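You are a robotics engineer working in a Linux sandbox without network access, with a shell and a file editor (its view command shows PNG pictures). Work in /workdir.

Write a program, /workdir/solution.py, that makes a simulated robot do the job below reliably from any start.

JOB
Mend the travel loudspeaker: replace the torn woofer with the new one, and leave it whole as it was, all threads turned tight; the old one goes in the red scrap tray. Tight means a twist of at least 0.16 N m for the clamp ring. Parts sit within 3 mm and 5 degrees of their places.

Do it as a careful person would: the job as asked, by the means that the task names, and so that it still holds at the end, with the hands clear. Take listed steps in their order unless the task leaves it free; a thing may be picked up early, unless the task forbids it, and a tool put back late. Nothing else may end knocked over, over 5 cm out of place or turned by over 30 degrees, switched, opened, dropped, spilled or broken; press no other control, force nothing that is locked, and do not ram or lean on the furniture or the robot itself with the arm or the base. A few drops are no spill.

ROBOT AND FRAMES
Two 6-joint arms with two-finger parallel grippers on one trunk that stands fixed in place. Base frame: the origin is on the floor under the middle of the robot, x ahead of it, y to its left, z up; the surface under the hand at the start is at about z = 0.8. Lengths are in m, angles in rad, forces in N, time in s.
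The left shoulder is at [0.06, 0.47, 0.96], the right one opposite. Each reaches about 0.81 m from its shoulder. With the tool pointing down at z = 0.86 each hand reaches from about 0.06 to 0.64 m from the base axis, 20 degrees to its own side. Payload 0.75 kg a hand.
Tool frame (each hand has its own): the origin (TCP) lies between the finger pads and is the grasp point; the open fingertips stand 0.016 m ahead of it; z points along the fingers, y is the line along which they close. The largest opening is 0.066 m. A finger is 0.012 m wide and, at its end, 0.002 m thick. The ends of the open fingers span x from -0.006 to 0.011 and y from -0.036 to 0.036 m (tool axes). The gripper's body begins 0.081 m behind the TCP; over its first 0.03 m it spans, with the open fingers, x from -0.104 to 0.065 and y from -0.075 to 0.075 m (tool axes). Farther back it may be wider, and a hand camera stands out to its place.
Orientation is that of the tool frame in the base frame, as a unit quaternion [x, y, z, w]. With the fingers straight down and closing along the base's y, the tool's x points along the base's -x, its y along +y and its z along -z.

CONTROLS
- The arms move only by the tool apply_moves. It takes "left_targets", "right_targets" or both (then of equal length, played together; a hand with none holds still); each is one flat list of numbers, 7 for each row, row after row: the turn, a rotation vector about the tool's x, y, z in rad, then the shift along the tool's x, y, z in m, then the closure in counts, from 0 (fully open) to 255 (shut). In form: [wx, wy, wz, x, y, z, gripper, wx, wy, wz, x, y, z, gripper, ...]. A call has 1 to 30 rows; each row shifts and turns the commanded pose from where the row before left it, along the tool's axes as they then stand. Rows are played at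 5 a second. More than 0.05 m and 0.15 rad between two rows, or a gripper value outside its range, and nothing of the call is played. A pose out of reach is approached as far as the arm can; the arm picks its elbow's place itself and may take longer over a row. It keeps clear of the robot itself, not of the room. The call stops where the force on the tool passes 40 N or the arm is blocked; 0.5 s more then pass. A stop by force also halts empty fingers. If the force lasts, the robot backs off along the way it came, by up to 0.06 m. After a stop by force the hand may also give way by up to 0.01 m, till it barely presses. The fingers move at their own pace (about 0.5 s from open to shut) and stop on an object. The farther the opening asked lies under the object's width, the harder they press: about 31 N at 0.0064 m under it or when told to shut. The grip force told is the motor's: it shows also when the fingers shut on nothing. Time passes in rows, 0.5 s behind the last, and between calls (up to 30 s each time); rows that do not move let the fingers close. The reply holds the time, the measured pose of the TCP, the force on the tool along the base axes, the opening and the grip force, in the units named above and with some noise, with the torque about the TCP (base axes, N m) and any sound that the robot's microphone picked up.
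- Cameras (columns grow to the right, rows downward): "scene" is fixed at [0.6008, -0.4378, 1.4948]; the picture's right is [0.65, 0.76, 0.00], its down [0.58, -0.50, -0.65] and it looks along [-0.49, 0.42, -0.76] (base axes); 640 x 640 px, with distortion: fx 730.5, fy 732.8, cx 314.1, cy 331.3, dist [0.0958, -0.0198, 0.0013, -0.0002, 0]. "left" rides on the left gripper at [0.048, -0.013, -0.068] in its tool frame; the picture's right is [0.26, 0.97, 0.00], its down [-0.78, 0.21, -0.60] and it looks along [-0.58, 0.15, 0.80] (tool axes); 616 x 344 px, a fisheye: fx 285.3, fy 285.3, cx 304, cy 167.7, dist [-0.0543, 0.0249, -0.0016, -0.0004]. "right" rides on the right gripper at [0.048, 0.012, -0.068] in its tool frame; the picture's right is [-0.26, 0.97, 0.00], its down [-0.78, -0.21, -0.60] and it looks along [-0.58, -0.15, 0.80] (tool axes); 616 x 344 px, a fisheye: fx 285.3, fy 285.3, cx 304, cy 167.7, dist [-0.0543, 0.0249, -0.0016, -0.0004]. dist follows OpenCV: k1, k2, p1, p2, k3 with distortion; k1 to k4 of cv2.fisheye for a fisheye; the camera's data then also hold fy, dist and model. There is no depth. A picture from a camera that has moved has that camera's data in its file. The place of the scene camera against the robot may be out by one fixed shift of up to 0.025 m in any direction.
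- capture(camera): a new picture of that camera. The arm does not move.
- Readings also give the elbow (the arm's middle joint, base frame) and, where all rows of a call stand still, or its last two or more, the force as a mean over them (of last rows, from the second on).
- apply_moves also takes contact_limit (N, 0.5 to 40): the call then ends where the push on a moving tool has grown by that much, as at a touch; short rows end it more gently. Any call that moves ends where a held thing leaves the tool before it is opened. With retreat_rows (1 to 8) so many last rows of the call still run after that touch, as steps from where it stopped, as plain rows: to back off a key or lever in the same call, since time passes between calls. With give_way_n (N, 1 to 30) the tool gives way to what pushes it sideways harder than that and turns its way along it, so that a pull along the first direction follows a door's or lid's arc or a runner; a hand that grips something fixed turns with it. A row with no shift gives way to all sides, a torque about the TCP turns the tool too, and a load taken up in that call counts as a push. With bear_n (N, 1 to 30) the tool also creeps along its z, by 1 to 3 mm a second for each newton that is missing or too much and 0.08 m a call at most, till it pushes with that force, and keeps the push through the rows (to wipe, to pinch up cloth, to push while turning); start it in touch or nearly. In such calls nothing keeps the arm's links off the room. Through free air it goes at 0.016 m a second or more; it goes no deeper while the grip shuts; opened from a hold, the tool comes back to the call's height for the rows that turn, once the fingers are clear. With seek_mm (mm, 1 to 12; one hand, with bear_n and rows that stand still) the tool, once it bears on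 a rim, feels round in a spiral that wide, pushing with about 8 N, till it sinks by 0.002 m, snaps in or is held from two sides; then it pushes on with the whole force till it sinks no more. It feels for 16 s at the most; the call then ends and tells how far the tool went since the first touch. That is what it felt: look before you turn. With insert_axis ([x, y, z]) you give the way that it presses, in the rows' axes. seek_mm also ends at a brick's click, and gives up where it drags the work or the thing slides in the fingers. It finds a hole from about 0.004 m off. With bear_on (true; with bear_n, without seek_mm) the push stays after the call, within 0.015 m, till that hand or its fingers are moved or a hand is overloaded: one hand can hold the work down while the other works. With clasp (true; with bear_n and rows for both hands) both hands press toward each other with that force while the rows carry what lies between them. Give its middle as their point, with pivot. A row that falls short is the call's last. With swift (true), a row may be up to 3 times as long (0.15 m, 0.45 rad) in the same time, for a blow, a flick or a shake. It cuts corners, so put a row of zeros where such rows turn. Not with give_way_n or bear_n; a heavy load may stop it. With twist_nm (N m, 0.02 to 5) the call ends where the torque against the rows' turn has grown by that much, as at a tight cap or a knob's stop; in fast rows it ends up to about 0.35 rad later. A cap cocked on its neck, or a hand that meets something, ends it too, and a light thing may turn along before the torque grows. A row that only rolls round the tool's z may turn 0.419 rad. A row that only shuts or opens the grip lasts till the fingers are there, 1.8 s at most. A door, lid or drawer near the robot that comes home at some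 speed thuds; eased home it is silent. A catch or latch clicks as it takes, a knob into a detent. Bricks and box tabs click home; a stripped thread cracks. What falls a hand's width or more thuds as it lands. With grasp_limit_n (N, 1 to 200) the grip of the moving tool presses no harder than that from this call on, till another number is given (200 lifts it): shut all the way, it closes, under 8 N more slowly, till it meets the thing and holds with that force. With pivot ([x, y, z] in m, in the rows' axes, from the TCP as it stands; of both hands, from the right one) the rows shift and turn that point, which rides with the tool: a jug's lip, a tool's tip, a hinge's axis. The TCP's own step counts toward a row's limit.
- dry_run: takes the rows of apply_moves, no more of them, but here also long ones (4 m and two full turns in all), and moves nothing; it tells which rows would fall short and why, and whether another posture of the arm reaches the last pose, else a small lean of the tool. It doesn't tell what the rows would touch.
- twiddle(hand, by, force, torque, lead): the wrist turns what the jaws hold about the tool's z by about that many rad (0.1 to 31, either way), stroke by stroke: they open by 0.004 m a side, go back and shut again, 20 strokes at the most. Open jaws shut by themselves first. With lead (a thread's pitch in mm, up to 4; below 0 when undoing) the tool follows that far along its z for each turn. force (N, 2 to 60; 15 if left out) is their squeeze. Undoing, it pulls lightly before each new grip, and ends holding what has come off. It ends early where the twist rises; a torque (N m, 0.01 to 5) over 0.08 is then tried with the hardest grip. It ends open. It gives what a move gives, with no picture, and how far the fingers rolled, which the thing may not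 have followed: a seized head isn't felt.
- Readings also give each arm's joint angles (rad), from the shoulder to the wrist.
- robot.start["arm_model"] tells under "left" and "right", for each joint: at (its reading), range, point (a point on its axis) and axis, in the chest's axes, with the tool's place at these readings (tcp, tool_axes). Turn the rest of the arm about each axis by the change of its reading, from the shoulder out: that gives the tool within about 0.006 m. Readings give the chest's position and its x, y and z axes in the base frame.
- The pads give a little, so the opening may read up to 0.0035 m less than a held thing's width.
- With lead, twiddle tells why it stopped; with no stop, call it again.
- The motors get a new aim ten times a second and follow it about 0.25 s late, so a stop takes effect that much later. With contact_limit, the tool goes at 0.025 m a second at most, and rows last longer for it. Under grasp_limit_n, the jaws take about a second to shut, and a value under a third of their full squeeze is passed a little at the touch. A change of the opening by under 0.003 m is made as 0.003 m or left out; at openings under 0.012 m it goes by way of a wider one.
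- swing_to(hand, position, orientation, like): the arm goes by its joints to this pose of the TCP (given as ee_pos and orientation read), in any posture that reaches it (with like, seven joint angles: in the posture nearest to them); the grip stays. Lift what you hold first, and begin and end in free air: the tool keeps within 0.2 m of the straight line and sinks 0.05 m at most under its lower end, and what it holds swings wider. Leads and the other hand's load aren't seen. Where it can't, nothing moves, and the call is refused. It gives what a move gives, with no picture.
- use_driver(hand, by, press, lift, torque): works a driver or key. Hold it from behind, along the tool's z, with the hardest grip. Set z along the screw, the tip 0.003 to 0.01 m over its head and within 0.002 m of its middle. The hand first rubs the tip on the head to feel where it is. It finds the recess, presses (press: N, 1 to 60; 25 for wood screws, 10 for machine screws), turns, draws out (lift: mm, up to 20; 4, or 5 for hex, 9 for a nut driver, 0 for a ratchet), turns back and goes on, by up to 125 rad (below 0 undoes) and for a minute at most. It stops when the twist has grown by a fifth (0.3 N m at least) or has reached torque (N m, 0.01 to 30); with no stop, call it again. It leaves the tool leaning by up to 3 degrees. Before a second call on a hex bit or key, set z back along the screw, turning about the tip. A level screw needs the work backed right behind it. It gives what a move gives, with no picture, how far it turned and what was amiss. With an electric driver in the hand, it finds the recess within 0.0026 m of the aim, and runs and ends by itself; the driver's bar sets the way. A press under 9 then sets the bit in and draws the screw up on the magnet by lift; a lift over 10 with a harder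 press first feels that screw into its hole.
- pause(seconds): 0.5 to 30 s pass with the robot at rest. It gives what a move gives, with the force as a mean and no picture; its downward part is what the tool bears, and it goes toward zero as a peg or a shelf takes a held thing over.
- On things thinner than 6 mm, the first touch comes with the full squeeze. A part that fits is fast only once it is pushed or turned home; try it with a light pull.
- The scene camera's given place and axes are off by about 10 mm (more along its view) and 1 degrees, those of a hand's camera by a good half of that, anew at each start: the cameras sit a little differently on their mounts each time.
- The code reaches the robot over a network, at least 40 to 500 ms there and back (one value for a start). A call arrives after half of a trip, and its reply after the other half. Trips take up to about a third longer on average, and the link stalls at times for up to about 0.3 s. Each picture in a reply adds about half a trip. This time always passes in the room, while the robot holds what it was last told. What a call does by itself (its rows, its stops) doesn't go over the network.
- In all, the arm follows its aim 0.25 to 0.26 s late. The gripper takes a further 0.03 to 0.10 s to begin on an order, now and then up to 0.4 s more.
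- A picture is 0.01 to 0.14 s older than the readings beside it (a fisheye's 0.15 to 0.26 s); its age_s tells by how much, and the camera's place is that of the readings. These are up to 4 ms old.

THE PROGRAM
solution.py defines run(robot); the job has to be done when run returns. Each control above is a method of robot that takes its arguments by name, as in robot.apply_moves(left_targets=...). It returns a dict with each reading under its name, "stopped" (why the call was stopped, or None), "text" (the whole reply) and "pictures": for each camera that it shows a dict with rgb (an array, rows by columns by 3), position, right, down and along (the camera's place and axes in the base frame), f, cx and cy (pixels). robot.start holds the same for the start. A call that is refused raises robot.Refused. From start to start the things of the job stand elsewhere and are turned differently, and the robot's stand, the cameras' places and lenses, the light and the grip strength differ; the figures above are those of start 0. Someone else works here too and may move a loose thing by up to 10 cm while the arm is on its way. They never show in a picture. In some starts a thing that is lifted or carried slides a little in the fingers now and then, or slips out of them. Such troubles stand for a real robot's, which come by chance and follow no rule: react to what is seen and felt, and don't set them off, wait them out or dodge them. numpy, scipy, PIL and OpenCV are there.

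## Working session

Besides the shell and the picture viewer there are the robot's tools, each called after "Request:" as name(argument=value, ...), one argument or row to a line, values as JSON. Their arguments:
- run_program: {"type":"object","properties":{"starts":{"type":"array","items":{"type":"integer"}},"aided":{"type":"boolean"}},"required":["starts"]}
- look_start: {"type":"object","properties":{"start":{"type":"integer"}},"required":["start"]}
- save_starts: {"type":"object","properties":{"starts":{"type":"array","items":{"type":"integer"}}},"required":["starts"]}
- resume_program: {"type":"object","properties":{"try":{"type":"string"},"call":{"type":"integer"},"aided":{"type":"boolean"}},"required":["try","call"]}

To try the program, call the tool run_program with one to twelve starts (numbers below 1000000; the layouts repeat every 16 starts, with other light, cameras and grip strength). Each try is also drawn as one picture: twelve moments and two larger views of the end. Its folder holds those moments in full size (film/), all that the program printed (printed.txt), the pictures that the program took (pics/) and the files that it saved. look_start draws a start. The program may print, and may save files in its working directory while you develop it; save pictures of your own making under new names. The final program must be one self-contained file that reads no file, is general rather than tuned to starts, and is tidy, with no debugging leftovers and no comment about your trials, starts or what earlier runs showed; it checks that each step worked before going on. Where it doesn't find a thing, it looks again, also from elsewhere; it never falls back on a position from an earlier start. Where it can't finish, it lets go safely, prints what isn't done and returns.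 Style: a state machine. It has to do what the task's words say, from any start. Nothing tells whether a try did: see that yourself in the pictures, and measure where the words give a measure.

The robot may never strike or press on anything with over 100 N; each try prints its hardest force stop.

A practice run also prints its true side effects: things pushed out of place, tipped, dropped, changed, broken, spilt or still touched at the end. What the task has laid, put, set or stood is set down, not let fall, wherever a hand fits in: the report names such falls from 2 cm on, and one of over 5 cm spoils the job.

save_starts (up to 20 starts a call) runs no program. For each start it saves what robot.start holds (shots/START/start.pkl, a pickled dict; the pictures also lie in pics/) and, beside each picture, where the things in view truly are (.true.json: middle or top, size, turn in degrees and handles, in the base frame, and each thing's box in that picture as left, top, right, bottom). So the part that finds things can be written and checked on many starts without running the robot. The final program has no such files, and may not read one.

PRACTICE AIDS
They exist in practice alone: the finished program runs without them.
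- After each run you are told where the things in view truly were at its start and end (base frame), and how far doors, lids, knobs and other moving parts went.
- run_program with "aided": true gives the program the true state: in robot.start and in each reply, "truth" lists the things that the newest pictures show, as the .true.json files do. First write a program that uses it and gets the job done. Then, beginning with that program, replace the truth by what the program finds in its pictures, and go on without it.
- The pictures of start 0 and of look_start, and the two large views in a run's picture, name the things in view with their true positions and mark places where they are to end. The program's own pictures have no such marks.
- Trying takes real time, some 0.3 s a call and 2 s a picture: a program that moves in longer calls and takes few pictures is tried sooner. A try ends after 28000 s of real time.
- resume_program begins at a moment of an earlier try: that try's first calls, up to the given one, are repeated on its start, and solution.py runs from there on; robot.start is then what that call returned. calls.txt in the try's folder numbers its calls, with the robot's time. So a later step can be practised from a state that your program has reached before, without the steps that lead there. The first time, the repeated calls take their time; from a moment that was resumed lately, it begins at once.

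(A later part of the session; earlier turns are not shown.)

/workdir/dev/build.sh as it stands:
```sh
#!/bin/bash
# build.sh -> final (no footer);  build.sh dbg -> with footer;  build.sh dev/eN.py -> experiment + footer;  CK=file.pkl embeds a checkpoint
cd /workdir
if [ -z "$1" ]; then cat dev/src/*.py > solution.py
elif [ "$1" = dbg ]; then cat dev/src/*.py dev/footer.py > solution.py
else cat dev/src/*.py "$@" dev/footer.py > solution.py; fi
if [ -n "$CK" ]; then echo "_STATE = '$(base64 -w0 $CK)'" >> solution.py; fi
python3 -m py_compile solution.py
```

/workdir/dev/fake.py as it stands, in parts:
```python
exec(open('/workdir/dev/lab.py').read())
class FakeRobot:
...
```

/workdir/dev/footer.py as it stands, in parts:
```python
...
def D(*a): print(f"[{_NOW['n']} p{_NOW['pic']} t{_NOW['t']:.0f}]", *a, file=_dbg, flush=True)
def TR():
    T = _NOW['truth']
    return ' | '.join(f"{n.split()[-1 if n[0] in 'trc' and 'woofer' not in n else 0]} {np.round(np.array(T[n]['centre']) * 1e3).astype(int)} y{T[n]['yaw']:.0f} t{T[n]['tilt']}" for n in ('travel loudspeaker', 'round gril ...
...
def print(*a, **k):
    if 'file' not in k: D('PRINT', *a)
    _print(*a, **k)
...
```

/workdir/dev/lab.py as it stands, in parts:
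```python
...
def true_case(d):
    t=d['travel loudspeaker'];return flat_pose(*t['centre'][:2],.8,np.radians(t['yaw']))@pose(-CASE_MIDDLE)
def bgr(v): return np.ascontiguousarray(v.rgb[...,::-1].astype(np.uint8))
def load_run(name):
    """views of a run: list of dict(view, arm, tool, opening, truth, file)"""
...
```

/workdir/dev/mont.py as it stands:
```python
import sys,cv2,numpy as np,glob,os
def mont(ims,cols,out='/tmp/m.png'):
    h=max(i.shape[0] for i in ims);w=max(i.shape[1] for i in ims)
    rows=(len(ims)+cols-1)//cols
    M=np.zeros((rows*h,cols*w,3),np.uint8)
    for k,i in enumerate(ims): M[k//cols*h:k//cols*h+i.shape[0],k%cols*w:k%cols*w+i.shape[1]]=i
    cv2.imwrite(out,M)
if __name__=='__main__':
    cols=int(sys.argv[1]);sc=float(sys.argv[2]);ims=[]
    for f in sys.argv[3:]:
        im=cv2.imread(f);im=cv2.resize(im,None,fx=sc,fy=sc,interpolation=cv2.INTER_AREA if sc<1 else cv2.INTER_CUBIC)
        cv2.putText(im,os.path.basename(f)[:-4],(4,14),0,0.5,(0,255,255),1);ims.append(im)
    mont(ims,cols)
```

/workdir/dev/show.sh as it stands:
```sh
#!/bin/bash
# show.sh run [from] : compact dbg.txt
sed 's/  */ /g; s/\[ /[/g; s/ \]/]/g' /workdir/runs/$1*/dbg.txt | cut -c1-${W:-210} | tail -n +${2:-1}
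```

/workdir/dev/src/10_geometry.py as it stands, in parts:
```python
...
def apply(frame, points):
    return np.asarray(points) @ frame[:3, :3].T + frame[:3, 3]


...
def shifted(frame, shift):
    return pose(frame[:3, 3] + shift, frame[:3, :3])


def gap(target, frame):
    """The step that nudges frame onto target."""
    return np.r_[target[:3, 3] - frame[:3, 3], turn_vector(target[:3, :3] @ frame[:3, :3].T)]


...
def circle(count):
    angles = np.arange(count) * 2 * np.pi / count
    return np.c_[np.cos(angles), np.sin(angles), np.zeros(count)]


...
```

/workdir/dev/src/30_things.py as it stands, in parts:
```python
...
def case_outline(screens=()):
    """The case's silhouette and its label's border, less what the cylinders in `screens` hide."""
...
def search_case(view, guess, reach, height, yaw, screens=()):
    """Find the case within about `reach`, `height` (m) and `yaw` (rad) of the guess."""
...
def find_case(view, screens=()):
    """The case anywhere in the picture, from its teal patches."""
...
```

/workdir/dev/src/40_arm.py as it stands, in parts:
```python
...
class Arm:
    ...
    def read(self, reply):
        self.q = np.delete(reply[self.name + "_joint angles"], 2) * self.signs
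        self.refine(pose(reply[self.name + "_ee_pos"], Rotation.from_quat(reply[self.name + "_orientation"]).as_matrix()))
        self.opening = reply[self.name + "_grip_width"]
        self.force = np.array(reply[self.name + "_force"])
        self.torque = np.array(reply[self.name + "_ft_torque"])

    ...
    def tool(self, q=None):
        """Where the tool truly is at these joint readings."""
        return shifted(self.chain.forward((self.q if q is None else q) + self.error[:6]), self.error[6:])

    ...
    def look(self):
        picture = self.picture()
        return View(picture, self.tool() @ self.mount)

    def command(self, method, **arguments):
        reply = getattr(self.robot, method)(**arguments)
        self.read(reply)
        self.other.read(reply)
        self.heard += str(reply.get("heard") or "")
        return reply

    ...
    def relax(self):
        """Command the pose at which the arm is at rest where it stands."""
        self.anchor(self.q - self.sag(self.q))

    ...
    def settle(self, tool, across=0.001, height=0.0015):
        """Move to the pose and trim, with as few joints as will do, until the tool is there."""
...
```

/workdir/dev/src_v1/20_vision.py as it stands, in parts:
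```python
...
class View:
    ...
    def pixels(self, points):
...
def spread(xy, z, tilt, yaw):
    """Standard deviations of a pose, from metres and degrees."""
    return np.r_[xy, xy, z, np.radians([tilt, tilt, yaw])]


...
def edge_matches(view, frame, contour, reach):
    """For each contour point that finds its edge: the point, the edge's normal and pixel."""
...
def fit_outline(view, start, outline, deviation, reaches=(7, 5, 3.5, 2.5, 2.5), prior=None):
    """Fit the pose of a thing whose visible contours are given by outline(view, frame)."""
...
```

```bash
cd /workdir; cat > dev/ev.sh <<'E'
#!/bin/bash
# ev.sh RUN_startN [pattern] : states, prints and notable events
grep -E "${2:-=====|PRINT|>>|Error|Traceback}" /workdir/runs/$1/dbg.txt | sed 's/  */ /g; s/\[ /[/g; s/ \]/]/g; s/; the commanded pose is now the measured one//; s/loudspeaker/spk/' | cut -c1-${W:-200}
E
chmod +x dev/ev.sh; W=190 dev/show.sh 043_start1 | sed -n 1,75p
```

```text
[2 p0 t2] ===== SEARCH loudspeaker [316 -37 824] y-57 t0 | grille [299 -11 852] y-57 t0 | ring [299 -11 851] y-57 t0 | torn [299 -11 843] y-57 t0 | new [266 -240 812] y141 t0
[3 p1 t2] ===== CALIBRATE loudspeaker [316 -37 824] y-57 t0 | grille [299 -11 852] y-57 t0 | ring [299 -11 851] y-57 t0 | torn [299 -11 843] y-57 t0 | new [266 -240 812] y141 t0
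[6 p2 t9] learn left 210 0.97 miss [15.3 -1.6 -7.8 1.7 -2.5 -2.9] rest [0.2 0.1 0.5 -0. -0.1 -0.] case [294.8 -11.6] -59.1 err [0.4 -0.1 -0.1 -3. 0.4 -0.3] [-0.1 0.2 0.1]
[8 p3 t13] learn left 217 1.0 miss [-1. 0.8 -1. 0.3 0.1 0.3] rest [-0.1 0. -0. -0. 0.1 0.1] case [298.5 -12.8] -57.8 err [0.6 0. -0.3 -2.9 -0.1 -1.1] [-0.1 0.2 0.6]
[10 p4 t17] learn left 191 0.89 miss [-0.6 0.1 0.1 0.1 -0. -0.2] rest [-0.1 0. 0.1 0.1 0. -0.1] case [298.3 -12.9] -57.9 err [0.7 0. -0.3 -3. -0.1 -1.1] [-0.1 0.2 0.1]
[13 p5 t28] learn right 216 1.0 miss [-9.4 -1.2 5.7 0.1 4.3 0.5] rest [0.1 0.4 1.1 0. 0.1 0.1] case [306.7 -9.] -56.9 err [1.2 0. -0.1 -3.4 -2.5 0.2] [-0.5 0.1 -0.3]
[15 p6 t32] learn right 199 0.99 miss [2.8 -1.7 2.2 0.3 -1. -0.2] rest [0.2 -0.2 0.4 -0. -0.2 0.] case [302.4 -11.8] -57.3 err [1.5 -0.5 0.4 -3.4 -1.8 1.1] [-0.1 0.8 -3.6]
[17 p7 t35] learn right 191 0.96 miss [1. -3.4 -1. -0.2 -0.1 -0.1] rest [0.1 -0.2 -0. 0.1 -0.1 0.1] case [304.4 -12.1] -57.1 err [1.2 -0.3 -0.3 -3.5 -1.2 0.8] [-0.5 1.8 -4.5]
[17 p7 t35] ===== SEARCH loudspeaker [316 -37 824] y-57 t0 | grille [299 -11 852] y-57 t0 | ring [299 -11 851] y-57 t0 | torn [299 -11 843] y-57 t0 | new [266 -240 812] y141 t0
[18 p8 t35] ===== PULL_GRILLE loudspeaker [316 -37 824] y-57 t0 | grille [299 -11 852] y-57 t0 | ring [299 -11 851] y-57 t0 | torn [299 -11 843] y-57 t0 | new [266 -240 812] y141 t0
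[20 p9 t40] learn right 192 1.0 miss [-0.4 0.5 0.7 0. -0.2 0.1] rest [-0.1 0. 0.2 -0.1 -0.1 0.] case [304.3 -11.8] -57.2 err [1.2 -0.1 -0.4 -3.5 -1.2 1.] [-0.6 1.4 -4.5]
[24 p9 t46] settle right 3 [1. 0.5 0.7 -0.1 -0.3 0.4]
[26 p9 t49] push right -22.0 F [0. -0.7 32.1] z 854.8
[30 p10 t66] learn left 84 0.67 miss [1.5 -2. 0.4 0.1 0.1 -0.] rest [0.3 -0.6 -0.1 0.2 0.3 -0.] case [305.3 -12.6] -57.3 err [1.4 0.2 -0.6 -3.1 0.1 -0.9] [0.1 -0.7 0.1]
[32 p11 t67] learn left 67 0.58 miss [0.5 -0.2 -0.6 0.3 0.2 0.] rest [0.2 -0.2 -0.3 0.2 0.1 0.] case [305. -12.8] -57.2 err [1.3 0.2 -0.6 -3.1 0.1 -1.] [-0. -0.4 -0.2]
[36 p11 t73] settle left 4 [0.5 0.2 0.4 0. 0.2 -0.3]
[39 p11 t77] push left 8.0 F [0.9 -2.7 -8.4] z 861.8
[40 p11 t78] push left 12.0 F [0.7 -0.8 -16.9] z 861.8
[41 p11 t79] push left 16.0 F [0.1 0.1 -20.] z 861.9
[42 p11 t80] push left 20.0 F [-2.5 -0.2 -20.7] z 862.1
[43 p11 t81] push left 24.0 F [-1.6 3.6 -21.8] z 863.1
[44 p11 t82] >> apply_moves ['heard: pop']
[44 p11 t82] push left 28.0 F [-5.3 5.3 -15.2] z 870.1
[49 p12 t94] learn left 96 1.03 miss [0.3 -0.5 -0.2 0.1 -0.1 -0.1] rest [0.2 -0.2 -0.2 0.1 -0.1 -0.1] case [305. -12.8] -57.2 err [1.3 0.1 -0.6 -3.1 0.1 -1.1] [-0. -0.3 -0.3]
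[53 p13 t103] settle left 2 [0.7 -0.6 0.4 0.2 -0.1 0.3]
[58 p13 t111] ===== UNSCREW loudspeaker [316 -37 824] y-57 t0 | grille [241 42 810] y90 t0 | ring [300 -11 851] y-57 t0 | torn [300 -11 843] y-57 t0 | new [266 -240 812] y141 t0
[61 p14 t122] learn right 108 0.52 miss [-1.3 -1.5 -2.8 -2.1 1.1 0.6] rest [-0.3 -0.4 -1. -1.2 0.5 -0.1] case [301.6 -10.] -56.9 err [1.8 -0.9 -0.1 -3.7 -1.9 2.] [-0.2 -1.2 -7.7]
[67 p14 t130] settle right 5 [-0. -0.4 -0.3 -0.1 0.1 0.1]
[71 p15 t135] PRINT unscrew the clamp ring: the loudspeaker is not where it was
[78 p15 t144] ===== SEARCH loudspeaker [316 -37 824] y-57 t0 | grille [241 42 810] y90 t0 | ring [299 -12 851] y-57 t0 | torn [299 -12 843] y-57 t0 | new [266 -240 812] y141 t0
[80 p16 t146] ===== UNSCREW loudspeaker [316 -37 824] y-57 t0 | grille [241 42 810] y90 t0 | ring [299 -12 851] y-57 t0 | torn [299 -12 843] y-57 t0 | new [266 -240 812] y141 t0
[82 p17 t148] learn right 101 0.5 miss [0.4 0.5 -1.3 -1.3 0.6 0.3] rest [-0.2 -0.3 -0.6 -0.9 0.3 -0.] case [300.5 -8.6] -56.6 err [2. -1. -0.1 -3.7 -2.2 2.3] [-0.2 -2. -8.7]
[86 p17 t154] settle right 3 [-0.1 0.2 -0.1 -0.1 0.2 0.1]
[90 p18 t159] PRINT unscrew the clamp ring: the loudspeaker is not where it was
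[97 p18 t167] ===== SEARCH loudspeaker [317 -37 824] y-57 t0 | grille [241 42 810] y90 t0 | ring [300 -12 851] y-57 t0 | torn [300 -12 843] y-57 t0 | new [266 -240 812] y141 t0
[99 p19 t169] ===== UNSCREW loudspeaker [317 -37 824] y-57 t0 | grille [241 42 810] y90 t0 | ring [300 -12 851] y-57 t0 | torn [300 -12 843] y-57 t0 | new [266 -240 812] y141 t0
[101 p20 t172] learn right 93 0.46 miss [0.2 -1.3 2.3 1.4 -0.9 0.] rest [0.3 0.3 1. 0.9 -0.7 0.1] case [302.8 -9.6] -57.5 err [1.8 -0.8 -0.1 -3.7 -1.9 2.1] [-0.2 -1.5 -7.9]
[105 p20 t178] settle right 3 [-0.7 0.1 0. 0. 0.3 -0.1]
[109 p21 t182] PRINT unscrew the clamp ring: the loudspeaker is not where it was
[116 p21 t191] ===== SEARCH loudspeaker [317 -37 824] y-57 t0 | grille [241 42 810] y90 t0 | ring [300 -11 851] y-57 t0 | torn [300 -12 843] y-57 t0 | new [266 -240 812] y141 t0
[118 p22 t193] ===== UNSCREW loudspeaker [317 -37 824] y-57 t0 | grille [241 42 810] y90 t0 | ring [300 -11 851] y-57 t0 | torn [300 -12 843] y-57 t0 | new [266 -240 812] y141 t0
[120 p23 t196] learn right 93 0.46 miss [0.5 -1.2 1. 0.9 -0.8 -0.] rest [0.3 0.2 0.4 0.6 -0.6 0.1] case [303.1 -11.] -57.6 err [1.8 -0.7 -0.1 -3.8 -1.7 2.] [-0.2 -1.3 -7.6]
[124 p23 t202] settle right 3 [0.3 0.3 0.7 0.1 -0.3 0.]
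[128 p24 t206] PRINT unscrew the clamp ring: the loudspeaker is not where it was
[135 p24 t214] ===== SEARCH loudspeaker [317 -38 824] y-57 t0 | grille [241 42 810] y90 t0 | ring [301 -12 851] y-57 t0 | torn [301 -12 843] y-57 t0 | new [266 -240 812] y141 t0
[137 p25 t216] ===== UNSCREW loudspeaker [317 -38 824] y-57 t0 | grille [241 42 810] y90 t0 | ring [301 -12 851] y-57 t0 | torn [301 -12 843] y-57 t0 | new [266 -240 812] y141 t0
[139 p26 t219] learn right 92 0.46 miss [0.7 -0.9 0.1 0.6 -0.6 -0.1] rest [0.2 0.1 -0. 0.4 -0.5 0.1] case [303.7 -11.9] -57.7 err [1.7 -0.7 -0.1 -3.8 -1.5 1.9] [-0.2 -1.1 -7.4]
[142 p26 t224] settle right 2 [0.6 0. 0.9 0.2 -0.1 -0.1]
[146 p27 t229] PRINT unscrew the clamp ring: the loudspeaker is not where it was
[153 p27 t237] ===== SEARCH loudspeaker [318 -38 824] y-57 t0 | grille [241 42 810] y90 t0 | ring [301 -12 851] y-57 t0 | torn [301 -12 843] y-57 t0 | new [266 -240 812] y141 t0
[155 p28 t240] ===== UNSCREW loudspeaker [318 -38 824] y-57 t0 | grille [241 42 810] y90 t0 | ring [301 -12 851] y-57 t0 | torn [301 -12 843] y-57 t0 | new [266 -240 812] y141 t0
[157 p29 t242] learn right 111 0.54 miss [1.6 -1.1 -2.4 -1.6 0.8 -0.2] rest [-0.2 -0.4 -1.2 -1. 0.4 -0.1] case [303.9 -10.] -57.2 err [1.8 -0.8 -0.2 -3.8 -2. 2.] [-0.2 -1.4 -7.7]
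[161 p29 t249] settle right 3 [-0.4 -0.3 0.3 -0.1 0.2 0.1]
[165 p30 t252] PRINT unscrew the clamp ring: the loudspeaker is not where it was
[172 p30 t261] ===== SEARCH loudspeaker [318 -38 824] y-57 t0 | grille [241 42 810] y90 t0 | ring [301 -12 851] y-57 t0 | torn [301 -12 843] y-57 t0 | new [266 -240 812] y141 t0
[174 p31 t263] ===== UNSCREW loudspeaker [318 -38 824] y-57 t0 | grille [241 42 810] y90 t0 | ring [301 -12 851] y-57 t0 | torn [301 -12 843] y-57 t0 | new [266 -240 812] y141 t0
[176 p32 t266] learn right 103 0.51 miss [1.3 -0.4 -1.1 -1. 0.4 0.5] rest [-0.1 -0.3 -0.6 -0.7 0.2 -0.] case [304.4 -8.4] -57.2 err [1.9 -0.8 -0.3 -3.8 -2.3 2.1] [-0.2 -1.5 -7.8]
[179 p32 t271] settle right 2 [0.7 0.7 -0.1 0.1 0.1 -0.1]
[183 p33 t276] PRINT unscrew the clamp ring: the loudspeaker is not where it was
[190 p33 t284] ===== SEARCH loudspeaker [318 -38 824] y-57 t0 | grille [241 42 810] y90 t0 | ring [302 -12 851] y-57 t0 | torn [302 -12 843] y-57 t0 | new [266 -240 812] y141 t0
[192 p34 t286] ===== UNSCREW loudspeaker [318 -38 824] y-57 t0 | grille [241 42 810] y90 t0 | ring [302 -12 851] y-57 t0 | torn [302 -12 843] y-57 t0 | new [266 -240 812] y141 t0
[194 p35 t289] learn right 91 0.45 miss [0.1 -1.9 -0.7 -0.8 0.1 0.1] rest [-0.1 -0.2 -0.5 -0.6 0.1 -0.] case [304.8 -7.5] -57.3 err [1.9 -0.8 -0.3 -3.7 -2.4 2.1] [-0.2 -1.6 -7.8]
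[197 p35 t294] settle right 2 [0.4 0.9 1.3 0.4 -0.2 0.1]
[201 p36 t298] PRINT unscrew the clamp ring: the loudspeaker is not where it was
[208 p36 t306] ===== SEARCH loudspeaker [319 -38 824] y-57 t0 | grille [241 42 810] y90 t0 | ring [302 -12 851] y-57 t0 | torn [302 -12 843] y-57 t0 | new [266 -240 812] y141 t0
[210 p37 t308] ===== UNSCREW loudspeaker [319 -38 824] y-57 t0 | grille [241 42 810] y90 t0 | ring [302 -12 851] y-57 t0 | torn [302 -12 843] y-57 t0 | new [266 -240 812] y141 t0
[212 p38 t311] learn right 92 0.46 miss [-0.3 -1.3 1.9 1.5 -0.9 -0.] rest [0.4 0.4 0.8 0.9 -0.7 0.1] case [306.2 -8.7] -58.2 err [1.8 -0.7 -0.2 -3.8 -2.1 2.1] [-0.2 -1.5 -7.7]
[216 p38 t317] settle right 3 [0.2 0.1 -1.4 0.2 0. -0.2]
[220 p39 t322] PRINT unscrew the clamp ring: the loudspeaker is not where it was
[227 p39 t330] PRINT Not finished: could not find a thing.
[227 p39 t330] ===== END loudspeaker [319 -38 824] y-58 t0 | grille [241 42 810] y90 t0 | ring [302 -12 851] y-57 t0 | torn [303 -12 843] y-57 t0 | new [266 -240 812] y141 t0
```

```bash
cd /workdir; cat dev/lab.py; ls runs/043_start1/pics | head -8; du -sh runs
```

```text
# dev helpers for offline work: exec(open('dev/lab.py').read())
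import pickle,glob,time,sys,json,os
for _f in sorted(glob.glob('/workdir/dev/src/*.py')): exec(compile(open(_f).read(),_f,'exec'))
sys.path.insert(0,'/workdir/dev')
from mont import mont
np.set_printoptions(precision=2,suppress=True,linewidth=200)
U=np.array([1e3,1e3,1e3,57.3,57.3,57.3])
def shot(s):
    st=pickle.load(open(f'/workdir/shots/{s}/start.pkl','rb'));d={}
    for c in ['scene','left','right']:
        for t in json.load(open(f'/workdir/shots/{s}/pics/000_{c}.true.json'))['things']: d.setdefault(t['name'],t)
    return st,d
def true_case(d):
    t=d['travel loudspeaker'];return flat_pose(*t['centre'][:2],.8,np.radians(t['yaw']))@pose(-CASE_MIDDLE)
def bgr(v): return np.ascontiguousarray(v.rgb[...,::-1].astype(np.uint8))
def load_run(name):
    """views of a run: list of dict(view, arm, tool, opening, truth, file)"""
    d=glob.glob(f'/workdir/runs/{name}*')[0]
    LOG,V=pickle.load(open(d+'/log.pkl','rb'))
    caps=[(k['camera'],r['pictures'][k['camera']]) for m,k,r in LOG if m=='capture']
    files=sorted(glob.glob(d+'/pics/*.png'),key=lambda f:(int(os.path.basename(f).split('_')[0]),f))[-len(caps):]
    out=[]
    for pic,name,frame,tool,opening,truth in V:
        p=dict(caps[pic-1][1]);p['rgb']=cv2.imread(files[pic-1])[...,::-1]
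        out.append(dict(view=View(p,frame),arm=name,tool=tool,opening=opening,truth=truth,file=os.path.basename(files[pic-1])[:-4],pic=pic))
    return out
def rectify(v,frame,half=0.032,res=0.0001,img=None):
    a=span(half,res);g=grid(a,a);P=apply(frame,np.c_[g[:,1],-g[:,0],0*g[:,0]]);px=v.pixels(P).reshape(len(a),len(a),2).astype(np.float32)
    return cv2.remap(bgr(v) if img is None else img,px[...,0],px[...,1],cv2.INTER_CUBIC)
def plot(series, w=1500, h=230, out='/tmp/m.png'):
    """series: list of (title, [(x, y, bgr), ...])"""
    ims=[]
    for title,sets in series:
        im=np.full((h,w,3),255,np.uint8); xs=np.concatenate([s[0] for s in sets]); ys=np.concatenate([s[1] for s in sets])
        x0,x1=xs.min(),xs.max(); y0,y1=np.percentile(ys,[0.5,99.5]); y1+=1e-9
        fx=lambda x:(40+(np.asarray(x)-x0)/(x1-x0+1e-9)*(w-50)).astype(int); fy=lambda y:(h-15-(np.clip(y,y0,y1)-y0)/(y1-y0)*(h-25)).astype(int)
        st=10**np.floor(np.log10((y1-y0)/2))
        for v in np.arange(np.ceil(y0/st),y1/st)*st: cv2.line(im,(40,int(fy(v))),(w,int(fy(v))),(220,220,220)); cv2.putText(im,f'{v:g}',(0,int(fy(v))+4),0,.4,(0,0,0))
        st=10**np.floor(np.log10((x1-x0)/3))
        for v in np.arange(np.ceil(x0/st),x1/st)*st: cv2.putText(im,f'{v:g}',(int(fx(v))-8,h-2),0,.35,(0,0,0))
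        for x,y,c in sets:
            for a,b in zip(fx(x),fy(y)): cv2.circle(im,(int(a),int(b)),2,c,-1)
        cv2.putText(im,title,(45,12),0,.5,(0,0,0)); ims.append(im)
    cv2.imwrite(out,np.vstack(ims))
000_left.json
000_left.png
000_right.json
000_right.png
000_scene.json
000_scene.png
003_scene.json
003_scene.png
681M	runs
```

```bash
cd /workdir; cat > dev/pic.py <<'E'
# pic.py RUN p1 p2 ... : montage of hand pictures (by picture number), with the case fit drawn if -f
exec(open('/workdir/dev/lab.py').read())
args=[a for a in sys.argv[2:] if a[0]!='-']; V={v['pic']:v for v in load_run(sys.argv[1])}; ims=[]
for p in map(int,args):
    v=V[p]['view']; im=bgr(v)
    if '-f' in sys.argv:
        s=find_case(v) or fit_outline(v,search_case(v,true_case(V[p]['truth']),0.02,0.02,0.1),case_outline(),spread(.01,.005,2,6))
        if s:
            c=case_outline()(v,s.frame)[0]
            for u in v.pixels(apply(s.frame,c.points)): cv2.circle(im,tuple(np.round(u).astype(int).tolist()),1,(255,0,255),-1)
            for u in edge_matches(v,s.frame,c,2.5)[2]: cv2.circle(im,tuple(np.round(u).astype(int).tolist()),1,(0,255,0),-1)
            print(p,s.support,round(s.share,2))
    cv2.putText(im,f'p{p}',(5,18),0,.6,(0,255,255),2); ims.append(im)
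while len(ims)%2 and len(ims)>1: ims.append(0*ims[0])
cv2.imwrite('/tmp/m.png',np.vstack([np.hstack(ims[i:i+2]) for i in range(0,len(ims),2)]))
E
python3 dev/pic.py 043_start1 14 15 12 10 -f && echo ok
```

```text
14 108 0.52
15 51 0.26
12 102 0.8
10 84 0.67
ok
```

View /tmp/m.png

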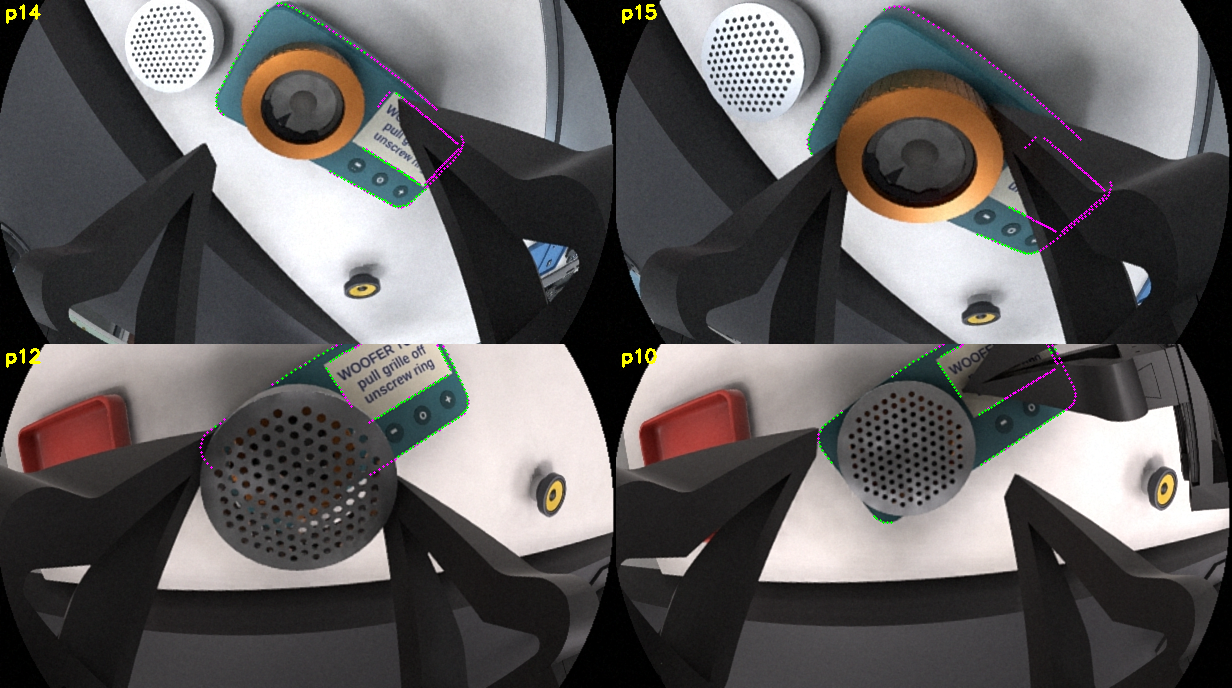

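```bash
cd /workdir; W=170 dev/ev.sh 043_start2 "=====|PRINT|>>|push|screw|friction" | sed -n 3,75p
```

```text
[18 p7 t43] ===== PULL_GRILLE spk [403 -90 824] y-89 t0 | grille [403 -59 852] y-89 t0 | ring [403 -59 851] y-89 t0 | torn [403 -59 843] y-89 t0 | new [324 -34 812] y-145
[25 p8 t56] push right -22.0 F [-3. -1.5 29.6] z 857.0
[38 p10 t81] >> apply_moves ['heard: pop']
[38 p10 t81] push left 8.0 F [-4.7 6.2 -5.5] z 864.0
[52 p12 t108] ===== UNSCREW spk [403 -90 824] y-89 t0 | grille [284 21 810] y0 t0 | ring [403 -59 851] y-89 t0 | torn [403 -59 843] y-89 t0 | new [324 -34 812] y-145 t0
[65 p14 t135] screw -0.45 Tz -0.06 F 13.6 z 862.4 w 0.0491
[68 p15 t144] screw -5.15 Tz -0.06 F 13.9 z 863.0 w 0.0491
[86 p17 t178] screw -5.6 Tz -0.05 F 12.6 z 864.1 w 0.0495
[102 p19 t209] screw -5.6 Tz -0.02 F 17.5 z 867.3 w 0.0495
[119 p21 t239] screw -3.94 Tz -0.07 F 8.9 z 865.1 w 0.0491
[133 p25 t258] ===== SCRAP spk [402 -89 824] y-88 t0 | grille [284 21 810] y0 t0 | ring [311 -111 808] y44 t0 | torn [401 -58 843] y-88 t0 | new [324 -34 812] y-145 t0
[160 p30 t306] PRINT put the torn woofer in the scrap tray: the torn woofer is not where it was
[166 p30 t312] ===== SEARCH spk [402 -89 824] y-88 t0 | grille [284 21 810] y0 t0 | ring [311 -111 808] y44 t0 | torn [323 125 816] y167 t0 | new [324 -34 812] y-145 t0
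[189 p40 t367] ===== INSERT spk [402 -89 824] y-88 t0 | grille [284 21 810] y0 t0 | ring [311 -111 808] y44 t0 | torn [323 125 816] y167 t0 | new [324 -34 812] y-145 t0
[218 p46 t409] ===== SEAT_RING spk [402 -89 824] y-88 t0 | grille [284 21 810] y0 t0 | ring [311 -111 808] y44 t0 | torn [323 125 816] y167 t0 | new [401 -57 843] y-172 t
[243 p52 t440] ===== TIGHTEN spk [402 -89 824] y-88 t0 | grille [284 21 810] y0 t0 | ring [401 -58 856] y45 t0 | torn [323 125 816] y167 t0 | new [402 -57 843] y-172 t0
[248 p52 t446] friction 0.029561766732717834
[257 p54 t462] PRINT turn the clamp ring tight: the spk is not where it was
[264 p54 t471] ===== SEARCH spk [402 -88 824] y-88 t0 | grille [284 21 810] y0 t0 | ring [401 -57 856] y46 t0 | torn [323 125 816] y167 t0 | new [402 -57 843] y-172 t0
[266 p55 t473] ===== TIGHTEN spk [402 -88 824] y-88 t0 | grille [284 21 810] y0 t0 | ring [401 -57 856] y46 t0 | torn [323 125 816] y167 t0 | new [402 -57 843] y-172 t0
[271 p55 t479] friction 0.03212158939153568
[283 p57 t494] PRINT turn the clamp ring tight: the spk is not where it was
[290 p57 t503] ===== SEARCH spk [402 -88 824] y-88 t0 | grille [284 21 810] y0 t0 | ring [401 -57 856] y46 t0 | torn [323 125 816] y167 t0 | new [402 -57 843] y-172 t0
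[292 p58 t505] ===== TIGHTEN spk [402 -88 824] y-88 t0 | grille [284 21 810] y0 t0 | ring [401 -57 856] y46 t0 | torn [323 125 816] y167 t0 | new [402 -57 843] y-172 t0
[297 p58 t512] friction 0.04181873738677705
[306 p60 t523] PRINT turn the clamp ring tight: the spk is not where it was
[313 p60 t531] ===== SEARCH spk [391 -90 824] y-88 t0 | grille [284 21 810] y0 t0 | ring [285 -55 808] y116 t180 | torn [323 125 816] y167 t0 | new [391 -59 843] y-152 t0
[315 p61 t533] ===== TIGHTEN spk [391 -90 824] y-88 t0 | grille [284 21 810] y0 t0 | ring [285 -55 808] y116 t180 | torn [323 125 816] y167 t0 | new [391 -59 843] y-152 t
[320 p61 t539] friction 0.02394934728123131
[328 p62 t551] PRINT turn the clamp ring tight: the fingers have not closed on the clamp ring
[335 p62 t558] ===== TIGHTEN spk [391 -90 824] y-88 t0 | grille [284 21 810] y0 t0 | ring [285 -55 808] y116 t180 | torn [323 125 816] y167 t0 | new [390 -59 843] y-151 t
[340 p62 t564] friction 0.05039728302216831
[348 p63 t575] PRINT turn the clamp ring tight: the fingers have not closed on the clamp ring
[355 p63 t583] ===== TIGHTEN spk [391 -90 824] y-88 t0 | grille [284 21 810] y0 t0 | ring [285 -55 808] y116 t180 | torn [323 125 816] y167 t0 | new [390 -59 843] y-151 t
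[360 p63 t588] friction 0.020456351151169384
[368 p64 t600] PRINT turn the clamp ring tight: the fingers have not closed on the clamp ring
[375 p64 t608] ===== TIGHTEN spk [391 -89 824] y-87 t0 | grille [284 21 810] y0 t0 | ring [285 -55 808] y116 t180 | torn [323 125 816] y167 t0 | new [389 -58 843] y-151 t
[380 p64 t613] friction 0.02947924308130428
[387 p65 t623] PRINT turn the clamp ring tight: the fingers have not closed on the clamp ring
[394 p65 t631] ===== TIGHTEN spk [390 -88 824] y-87 t0 | grille [284 21 810] y0 t0 | ring [285 -55 808] y116 t180 | torn [323 125 816] y167 t0 | new [389 -58 843] y-151 t
[399 p65 t636] friction 0.030208887957694726
[407 p66 t648] PRINT turn the clamp ring tight: the fingers have not closed on the clamp ring
[414 p66 t656] ===== TIGHTEN spk [391 -88 824] y-87 t0 | grille [284 21 810] y0 t0 | ring [285 -55 808] y116 t180 | torn [323 125 816] y167 t0 | new [389 -57 843] y-149 t
[419 p66 t661] friction 0.019737192911533544
[429 p67 t675] PRINT turn the clamp ring tight: the fingers have not closed on the clamp ring
[436 p67 t682] ===== TIGHTEN spk [390 -88 824] y-86 t0 | grille [284 21 810] y0 t0 | ring [285 -55 808] y116 t180 | torn [323 125 816] y167 t0 | new [388 -57 843] y-149 t
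[441 p67 t688] friction 0.03993757724077337
[453 p68 t704] PRINT turn the clamp ring tight: the fingers have not closed on the clamp ring
[460 p68 t712] PRINT Not finished: could not turn the clamp ring tight.
[460 p68 t712] ===== END spk [390 -88 824] y-86 t0 | grille [284 21 810] y0 t0 | ring [285 -55 808] y116 t180 | torn [323 125 816] y167 t0 | new [388 -57 843] y-149 t0
```

```bash
cd /workdir; W=170 dev/ev.sh 043_start3 "=====|PRINT|>>|push|screw|friction|settle" | sed -n 3,26p; echo; W=190 dev/ev.sh 043_start5 "=====|PRINT|>>|push|screw|friction" | sed -n 3,50p
```

```text
[18 p7 t45] ===== PULL_GRILLE spk [392 90 824] y-43 t0 | grille [369 111 852] y-43 t0 | ring [369 111 851] y-43 t0 | torn [369 111 843] y-43 t0 | new [422 -28 812] y-83 t
[24 p8 t59] settle right 3 [-1. -0.6 1.3 -0.2 0. 0.4]
[26 p8 t62] push right -22.0 F [-1. 1.6 27.5] z 855.3
[33 p10 t73] settle left 3 [-0.1 -0.8 0.8 -0.3 -0.1 -0.3]
[36 p10 t76] push left 8.0 F [-0.1 -1.7 -12.8] z 862.2
[37 p10 t77] push left 12.0 F [0.1 0.7 -18.5] z 862.3
[38 p10 t78] push left 16.0 F [-1.9 0.9 -17.9] z 862.5
[39 p10 t79] push left 20.0 F [-1.7 2.8 -19.5] z 862.8
[40 p10 t80] push left 24.0 F [-3.7 3.3 -20.1] z 863.7
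[41 p10 t81] push left 28.0 F [-2.8 0.8 -19.2] z 864.2
[42 p10 t82] push left 32.0 F [-3.9 1.4 -19.] z 865.0
[42 p10 t82] PRINT pull the grille off: the grille has not come off
[49 p10 t92] ===== PULL_GRILLE spk [392 90 824] y-44 t0 | grille [369 111 852] y-44 t0 | ring [369 111 851] y-44 t0 | torn [370 111 843] y-44 t0 | new [422 -28 812] y-83 
[49 p10 t92] PRINT pull the grille off: the hands are in each other's way
[55 p10 t97] ===== PULL_GRILLE spk [392 90 824] y-44 t0 | grille [369 111 852] y-44 t0 | ring [369 111 851] y-44 t0 | torn [370 111 843] y-44 t0 | new [422 -28 812] y-83 
[55 p10 t97] PRINT pull the grille off: the hands are in each other's way
[61 p10 t103] ===== PULL_GRILLE spk [392 90 824] y-44 t0 | grille [369 111 852] y-44 t0 | ring [369 111 851] y-44 t0 | torn [370 111 843] y-44 t0 | new [422 -28 812] y-83
[61 p10 t103] PRINT pull the grille off: the hands are in each other's way
[67 p10 t108] ===== PULL_GRILLE spk [392 90 824] y-44 t0 | grille [369 111 852] y-44 t0 | ring [369 111 851] y-44 t0 | torn [370 111 843] y-44 t0 | new [422 -28 812] y-83
[67 p10 t108] PRINT pull the grille off: the hands are in each other's way
[73 p10 t113] ===== PULL_GRILLE spk [392 90 824] y-44 t0 | grille [369 111 852] y-44 t0 | ring [369 111 851] y-44 t0 | torn [370 111 843] y-44 t0 | new [422 -28 812] y-83
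[73 p10 t113] PRINT pull the grille off: the hands are in each other's way
[79 p10 t119] ===== PULL_GRILLE spk [392 90 824] y-44 t0 | grille [369 111 852] y-44 t0 | ring [369 111 851] y-44 t0 | torn [370 111 843] y-44 t0 | new [422 -28 812] y-83
[79 p10 t119] PRINT pull the grille off: the hands are in each other's way

[17 p7 t43] ===== SEARCH spk [327 -13 824] y-65 t0 | grille [314 15 852] y-65 t0 | ring [314 15 851] y-65 t0 | torn [314 15 843] y-65 t0 | new [236 -193 812] y-7 t0
[18 p8 t43] ===== PULL_GRILLE spk [327 -13 824] y-65 t0 | grille [314 15 852] y-65 t0 | ring [314 15 851] y-65 t0 | torn [314 15 843] y-65 t0 | new [236 -193 812] y-7 t0
[26 p9 t63] push right -22.0 F [-1.4 2.2 28.9] z 854.5
[38 p11 t92] push left 8.0 F [0.9 -2. -10.] z 862.8
[39 p11 t93] >> apply_moves ['heard: pop']
[39 p11 t93] push left 12.0 F [-4.1 3.9 -6.] z 870.8
[53 p13 t121] ===== UNSCREW spk [327 -13 824] y-65 t0 | grille [397 62 810] y0 t0 | ring [314 15 851] y-65 t0 | torn [314 15 843] y-65 t0 | new [236 -193 812] y-7 t0
[67 p15 t145] screw -0.45 Tz -0.13 F 15.6 z 863.9 w 0.0493
[70 p16 t155] screw -5.15 Tz -0.05 F 12.4 z 864.8 w 0.0493
[86 p18 t188] screw -5.6 Tz -0.05 F 13.0 z 865.9 w 0.05
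[102 p20 t222] screw -5.6 Tz -0.04 F 10.6 z 865.9 w 0.049
[119 p22 t254] screw -3.93 Tz -0.1 F 12.2 z 865.7 w 0.0498
[120 p23 t254] PRINT unscrew the clamp ring: the spk is not where it was
[127 p23 t264] ===== SEARCH spk [327 -12 824] y-65 t0 | grille [397 62 810] y0 t0 | ring [314 15 856] y38 t0 | torn [314 16 843] y-65 t0 | new [236 -193 812] y-7 t0
[129 p24 t266] ===== UNSCREW spk [327 -12 824] y-65 t0 | grille [397 62 810] y0 t0 | ring [314 15 856] y38 t0 | torn [314 16 843] y-65 t0 | new [236 -193 812] y-7 t0
[141 p26 t294] screw -2.2 Tz -0.07 F 14.7 z 866.7 w 0.049
[155 p30 t319] ===== SCRAP spk [327 -12 824] y-65 t0 | grille [397 62 810] y0 t0 | ring [247 -26 808] y106 t0 | torn [314 16 843] y-65 t0 | new [236 -193 812] y-7 t0
[176 p35 t355] ===== INSERT spk [327 -12 824] y-65 t0 | grille [397 62 810] y0 t0 | ring [247 -26 808] y106 t0 | torn [291 188 816] y-57 t0 | new [236 -193 812] y-7 t0
[193 p39 t388] >> apply_moves ['stopped in row 2 (right hand): the held thing left the tool']
[194 p39 t389] PRINT put the new woofer in: the right arm was stopped: stopped in row 2 (right hand): the held thing left the tool
[202 p39 t398] ===== SEARCH spk [344 -16 824] y-101 t0 | grille [402 67 810] y0 t0 | ring [247 -26 808] y106 t0 | torn [291 188 816] y-57 t0 | new [578 66 818] y-85 t67
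[205 p40 t409] ===== INSERT spk [344 -16 824] y-101 t0 | grille [402 67 810] y0 t0 | ring [247 -26 808] y106 t0 | torn [291 188 816] y-57 t0 | new [578 66 818] y-85 t67
[207 p41 t415] PRINT put the new woofer in: the new woofer is not where it was
[213 p41 t421] ===== SEARCH spk [344 -16 824] y-101 t0 | grille [402 67 810] y0 t0 | ring [247 -26 808] y106 t0 | torn [291 188 816] y-57 t0 | new [578 66 818] y-85 t67
[236 p51 t479] PRINT find a thing: the new woofer is nowhere to be seen
[242 p51 t486] ===== SEARCH spk [344 -16 824] y-101 t0 | grille [402 67 810] y0 t0 | ring [247 -26 808] y106 t0 | torn [291 188 816] y-57 t0 | new [578 66 818] y-85 t67
[265 p61 t544] PRINT find a thing: the new woofer is nowhere to be seen
[271 p61 t551] ===== SEARCH spk [344 -16 824] y-101 t0 | grille [402 67 810] y0 t0 | ring [247 -26 808] y106 t0 | torn [291 188 816] y-57 t0 | new [578 66 818] y-85 t67
[294 p71 t608] PRINT find a thing: the new woofer is nowhere to be seen
[300 p71 t615] ===== SEARCH spk [344 -16 824] y-101 t0 | grille [402 67 810] y0 t0 | ring [247 -26 808] y106 t0 | torn [291 188 816] y-57 t0 | new [578 66 818] y-85 t67
[323 p81 t673] PRINT find a thing: the new woofer is nowhere to be seen
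[329 p81 t680] ===== SEARCH spk [344 -16 824] y-101 t0 | grille [402 67 810] y0 t0 | ring [247 -26 808] y106 t0 | torn [291 188 816] y-57 t0 | new [578 66 818] y-85 t67
[352 p91 t738] PRINT find a thing: the new woofer is nowhere to be seen
[358 p91 t745] ===== SEARCH spk [344 -16 824] y-101 t0 | grille [402 67 810] y0 t0 | ring [247 -26 808] y106 t0 | torn [291 188 816] y-57 t0 | new [578 66 818] y-85 t67
[381 p101 t803] PRINT find a thing: the new woofer is nowhere to be seen
[387 p101 t809] PRINT Not finished: could not find a thing.
[387 p101 t809] ===== END spk [344 -16 824] y-101 t0 | grille [402 67 810] y0 t0 | ring [247 -26 808] y106 t0 | torn [291 188 816] y-57 t0 | new [578 66 818] y-85 t67
```

```bash
cd /workdir; python3 dev/calls.py 043_start5 177 203 | cut -c1-200; W=190 dev/ev.sh 043_start5 "settle|learn" | grep -E "^\[(18|19)[0-9] "; python3 dev/pic.py 043_start5 36 37 38 39 && echo ok
```

```text
177 apply l n18 t360 p[ 350.5 470.2 1046.1] q5 0.23 F[3 0 1] Tz-0.01 w66.0
178 apply r n19 t365 p[ 241.1 -186.3 864.4] q5 0.74 F[0 0 0] Tz-0.04 w65.7
179 look r louds [327 -12 824] y-65 t0 | grill [397 62 810] y0 t0 | ring [247 -26 808] y106 t0 | torn [291 188 816] y-57 t0 | new [ 236 -193 812] y-7 t0
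180 apply r n2 t367 p[ 238.6 -188.8 848.7] q5 0.74 F[0 0 2] Tz-0.02 w65.7
181 look r 
182 swing r n0 t368 p[ 238.4 -189. 848.4] q5 0.74 F[0 0 0] Tz0.02 w65.7
183 apply r n6 t370 p[ 238.3 -188.7 835.4] q5 0.74 F[0 0 2] Tz0.01 w65.7
184 apply r n2 t372 p[ 237. -189.9 835.2] q5 0.74 F[ 0 -1 0] Tz-0.02 w65.7
185 apply r n1 t374 p[ 236.8 -189.4 835.3] q5 0.75 F[1 0 0] Tz0.01 w39.3 {'grasp_limit_n': 4}
186 apply r n2 t376 p[ 236.9 -189.4 835.4] q5 0.75 F[0 0 0] Tz-0.02 w38.5 {'grasp_limit_n': 200}
187 apply r n9 t378 p[ 237.5 -188.7 864.9] q5 0.75 F[ 0 0 -3] Tz-0.01 w38.5
188 look r new [ 237 -191 842] y-7 t0
189 apply r n17 t383 p[312.7 19.6 895.5] q5 0.39 F[-3 -5 -1] Tz0.00 w38.5
190 look r new [312 16 873] y19 t0
191 swing r n0 t385 p[312.8 20.7 895.8] q5 0.39 F[-2 -5 0] Tz-0.01 w38.5
192 apply r n4 t386 p[316.6 21.9 889.2] q5 0.38 F[0 1 1] Tz0.00 w38.5
193 apply r n2 t388 p[314.9 20.1 889.1] q5 0.38 F[ 0 0 -1] Tz-0.03 w0.0 stopped in row 2 (right hand): the held thing left the tool;
194 swing r n0 t389 p[316. 19.6 891.1] q5 0.38 F[-2 -4 -1] Tz0.02 w0.0
195 swing l n0 t390 p[ 348. 471.3 1046. ] q5 0.23 F[1 0 0] Tz-0.03 w66.0
196 apply l n1 t391 p[ 347.8 471. 1046. ] q5 0.23 F[1 1 1] Tz0.03 w66.0 {'grasp_limit_n': 200}
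197 apply l n1 t392 p[ 347.8 470.9 1046.1] q5 0.23 F[0 1 0] Tz0.02 w66.0 {'grasp_limit_n': 200}
198 swing r n0 t393 p[315.7 19.6 892.4] q5 0.38 F[-2 -2 0] Tz-0.01 w0.0
199 apply r n2 t394 p[315.5 19.7 891.2] q5 0.38 F[0 0 1] Tz0.02 w0.0
200 apply r n1 t395 p[315.5 19.6 891.1] q5 0.38 F[-1 -2 0] Tz-0.03 w4.0 {'grasp_limit_n': 200}
201 apply r n1 t397 p[315.5 19.5 891.1] q5 0.38 F[-1 -2 0] Tz-0.02 w65.7 {'grasp_limit_n': 200}
202 apply r n1 t398 p[315.5 19.5 891.1] q5 0.38 F[-1 -1 0] Tz0.01 w65.7 {'grasp_limit_n': 200}
203 apply r n25 t404 p[ 349.8 -469.7 1044.5] q5 0.38 F[2 0 1] Tz-0.01 w65.7
[184 p37 t372] settle right 3 [-0.7 0.1 -0.5 -0.3 0.3 0.]
[190 p39 t383] learn right 171 0.9 miss [2.1 -0.3 -0.4 -0.1 0.1 -0.1] rest [0.1 -0.1 -0.2 0. 0.1 -0.] case [318.1 16.] -65.6 err [-0.8 -0. -0.2 0.6 0.7 -0.7] [0.5 0.7 -1.6]
[194 p39 t389] settle right 4 [0.6 -1.1 2.5 -0. 0.2 -0.1]
ok
```

View /tmp/m.png

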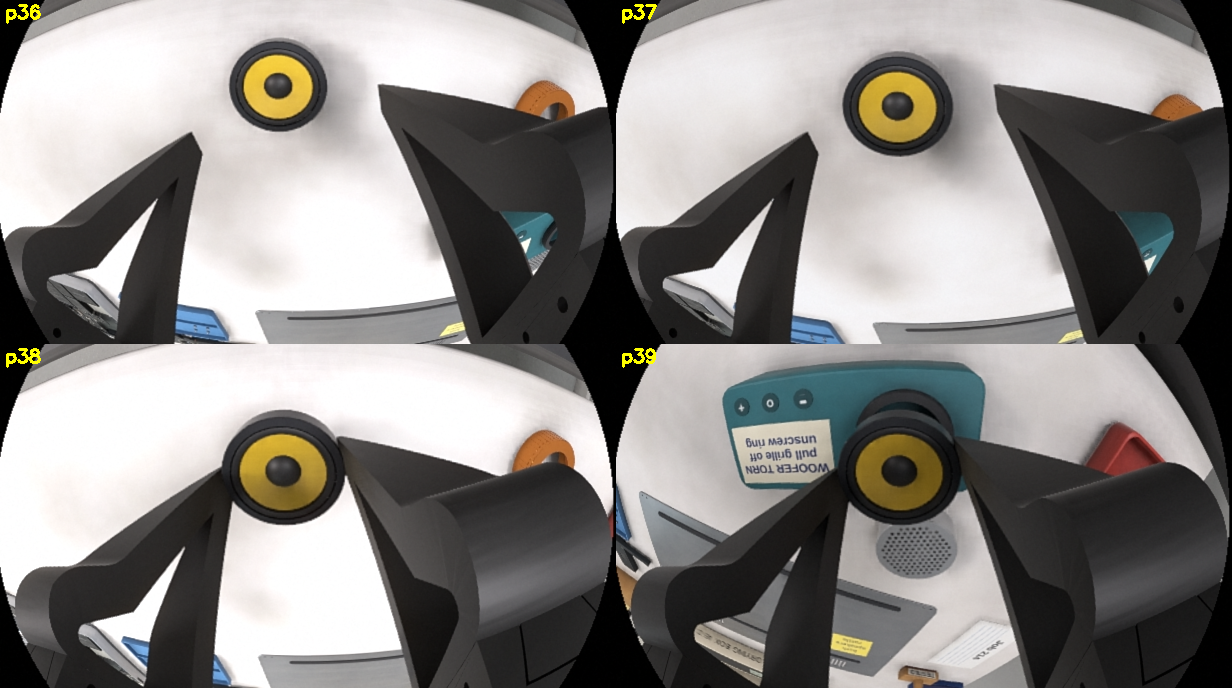

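View /workdir/runs/043_start5/film.png

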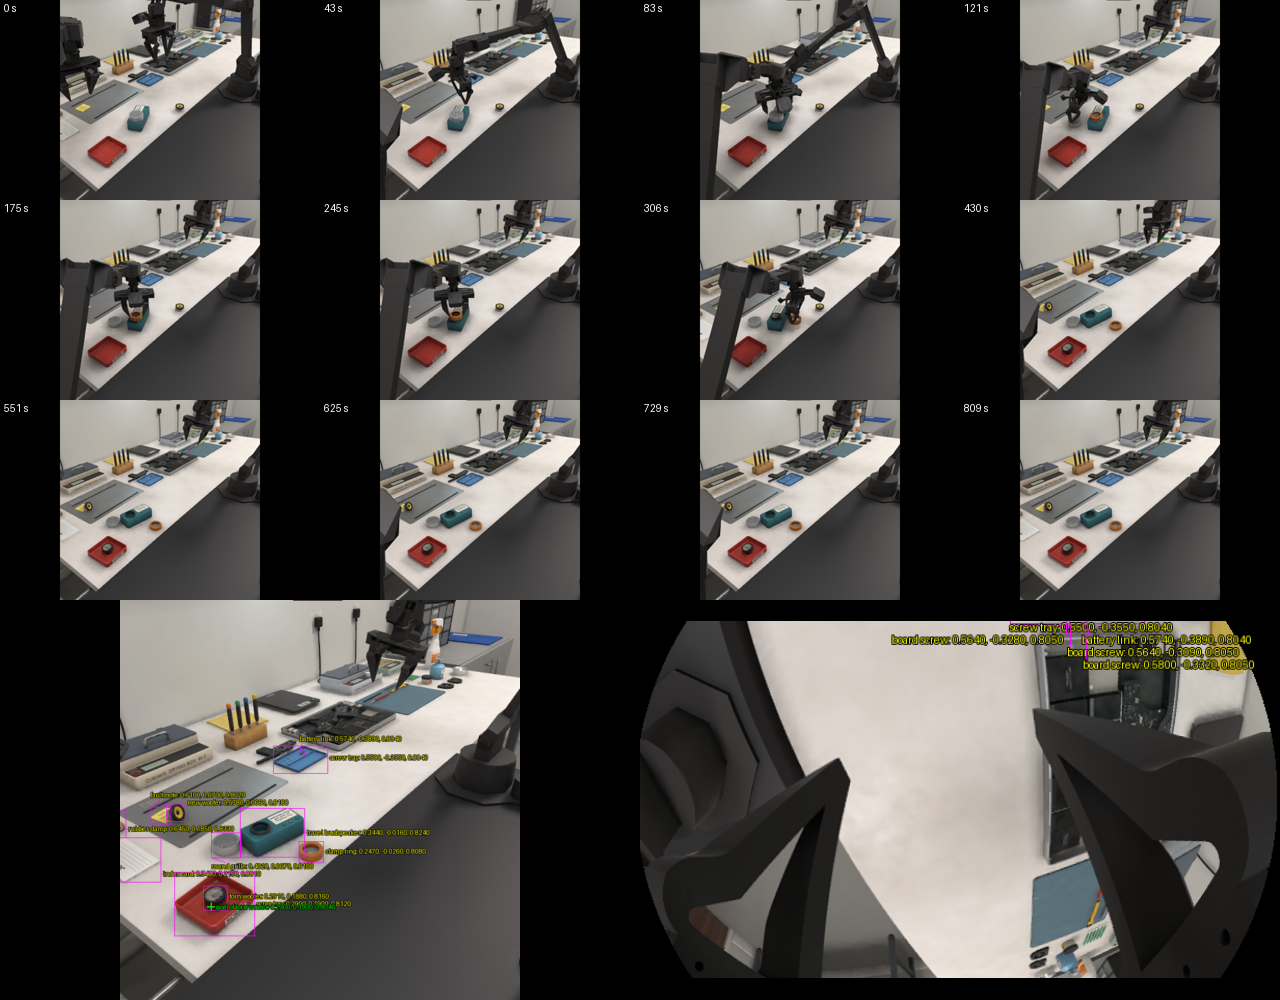

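```bash
cd /workdir; cat > dev/e37.py <<'E'
def experiment(r):
    c = r.cell; P = c.right; P.read(r.robot.start); c.left.read(r.robot.start); P.closure = 255.0
    P.relax(); t0 = P.tool()
    def rep(tag): P.look(); D('RES', tag, P.opening, gap(P.tool(), t0)[:3] * 1e3, TR())
    for i in range(4): P.command('pause', seconds=2); rep('wait')
    for h in (0.012, 0.008, 0.004, 0.002, 0.0):
        for d in ((-1.7, -1.8), (-1.0, -2.5), (-2.5, -1.2)):
            P.settle(shifted(t0, np.r_[d, h * 1e3] * 1e-3), 0.0006, 0.0012); rep(h)
E
CK=runs/043_start5/ck_0176_INSERT.pkl dev/build.sh dev/e37.py
```

```text
(no output)
```

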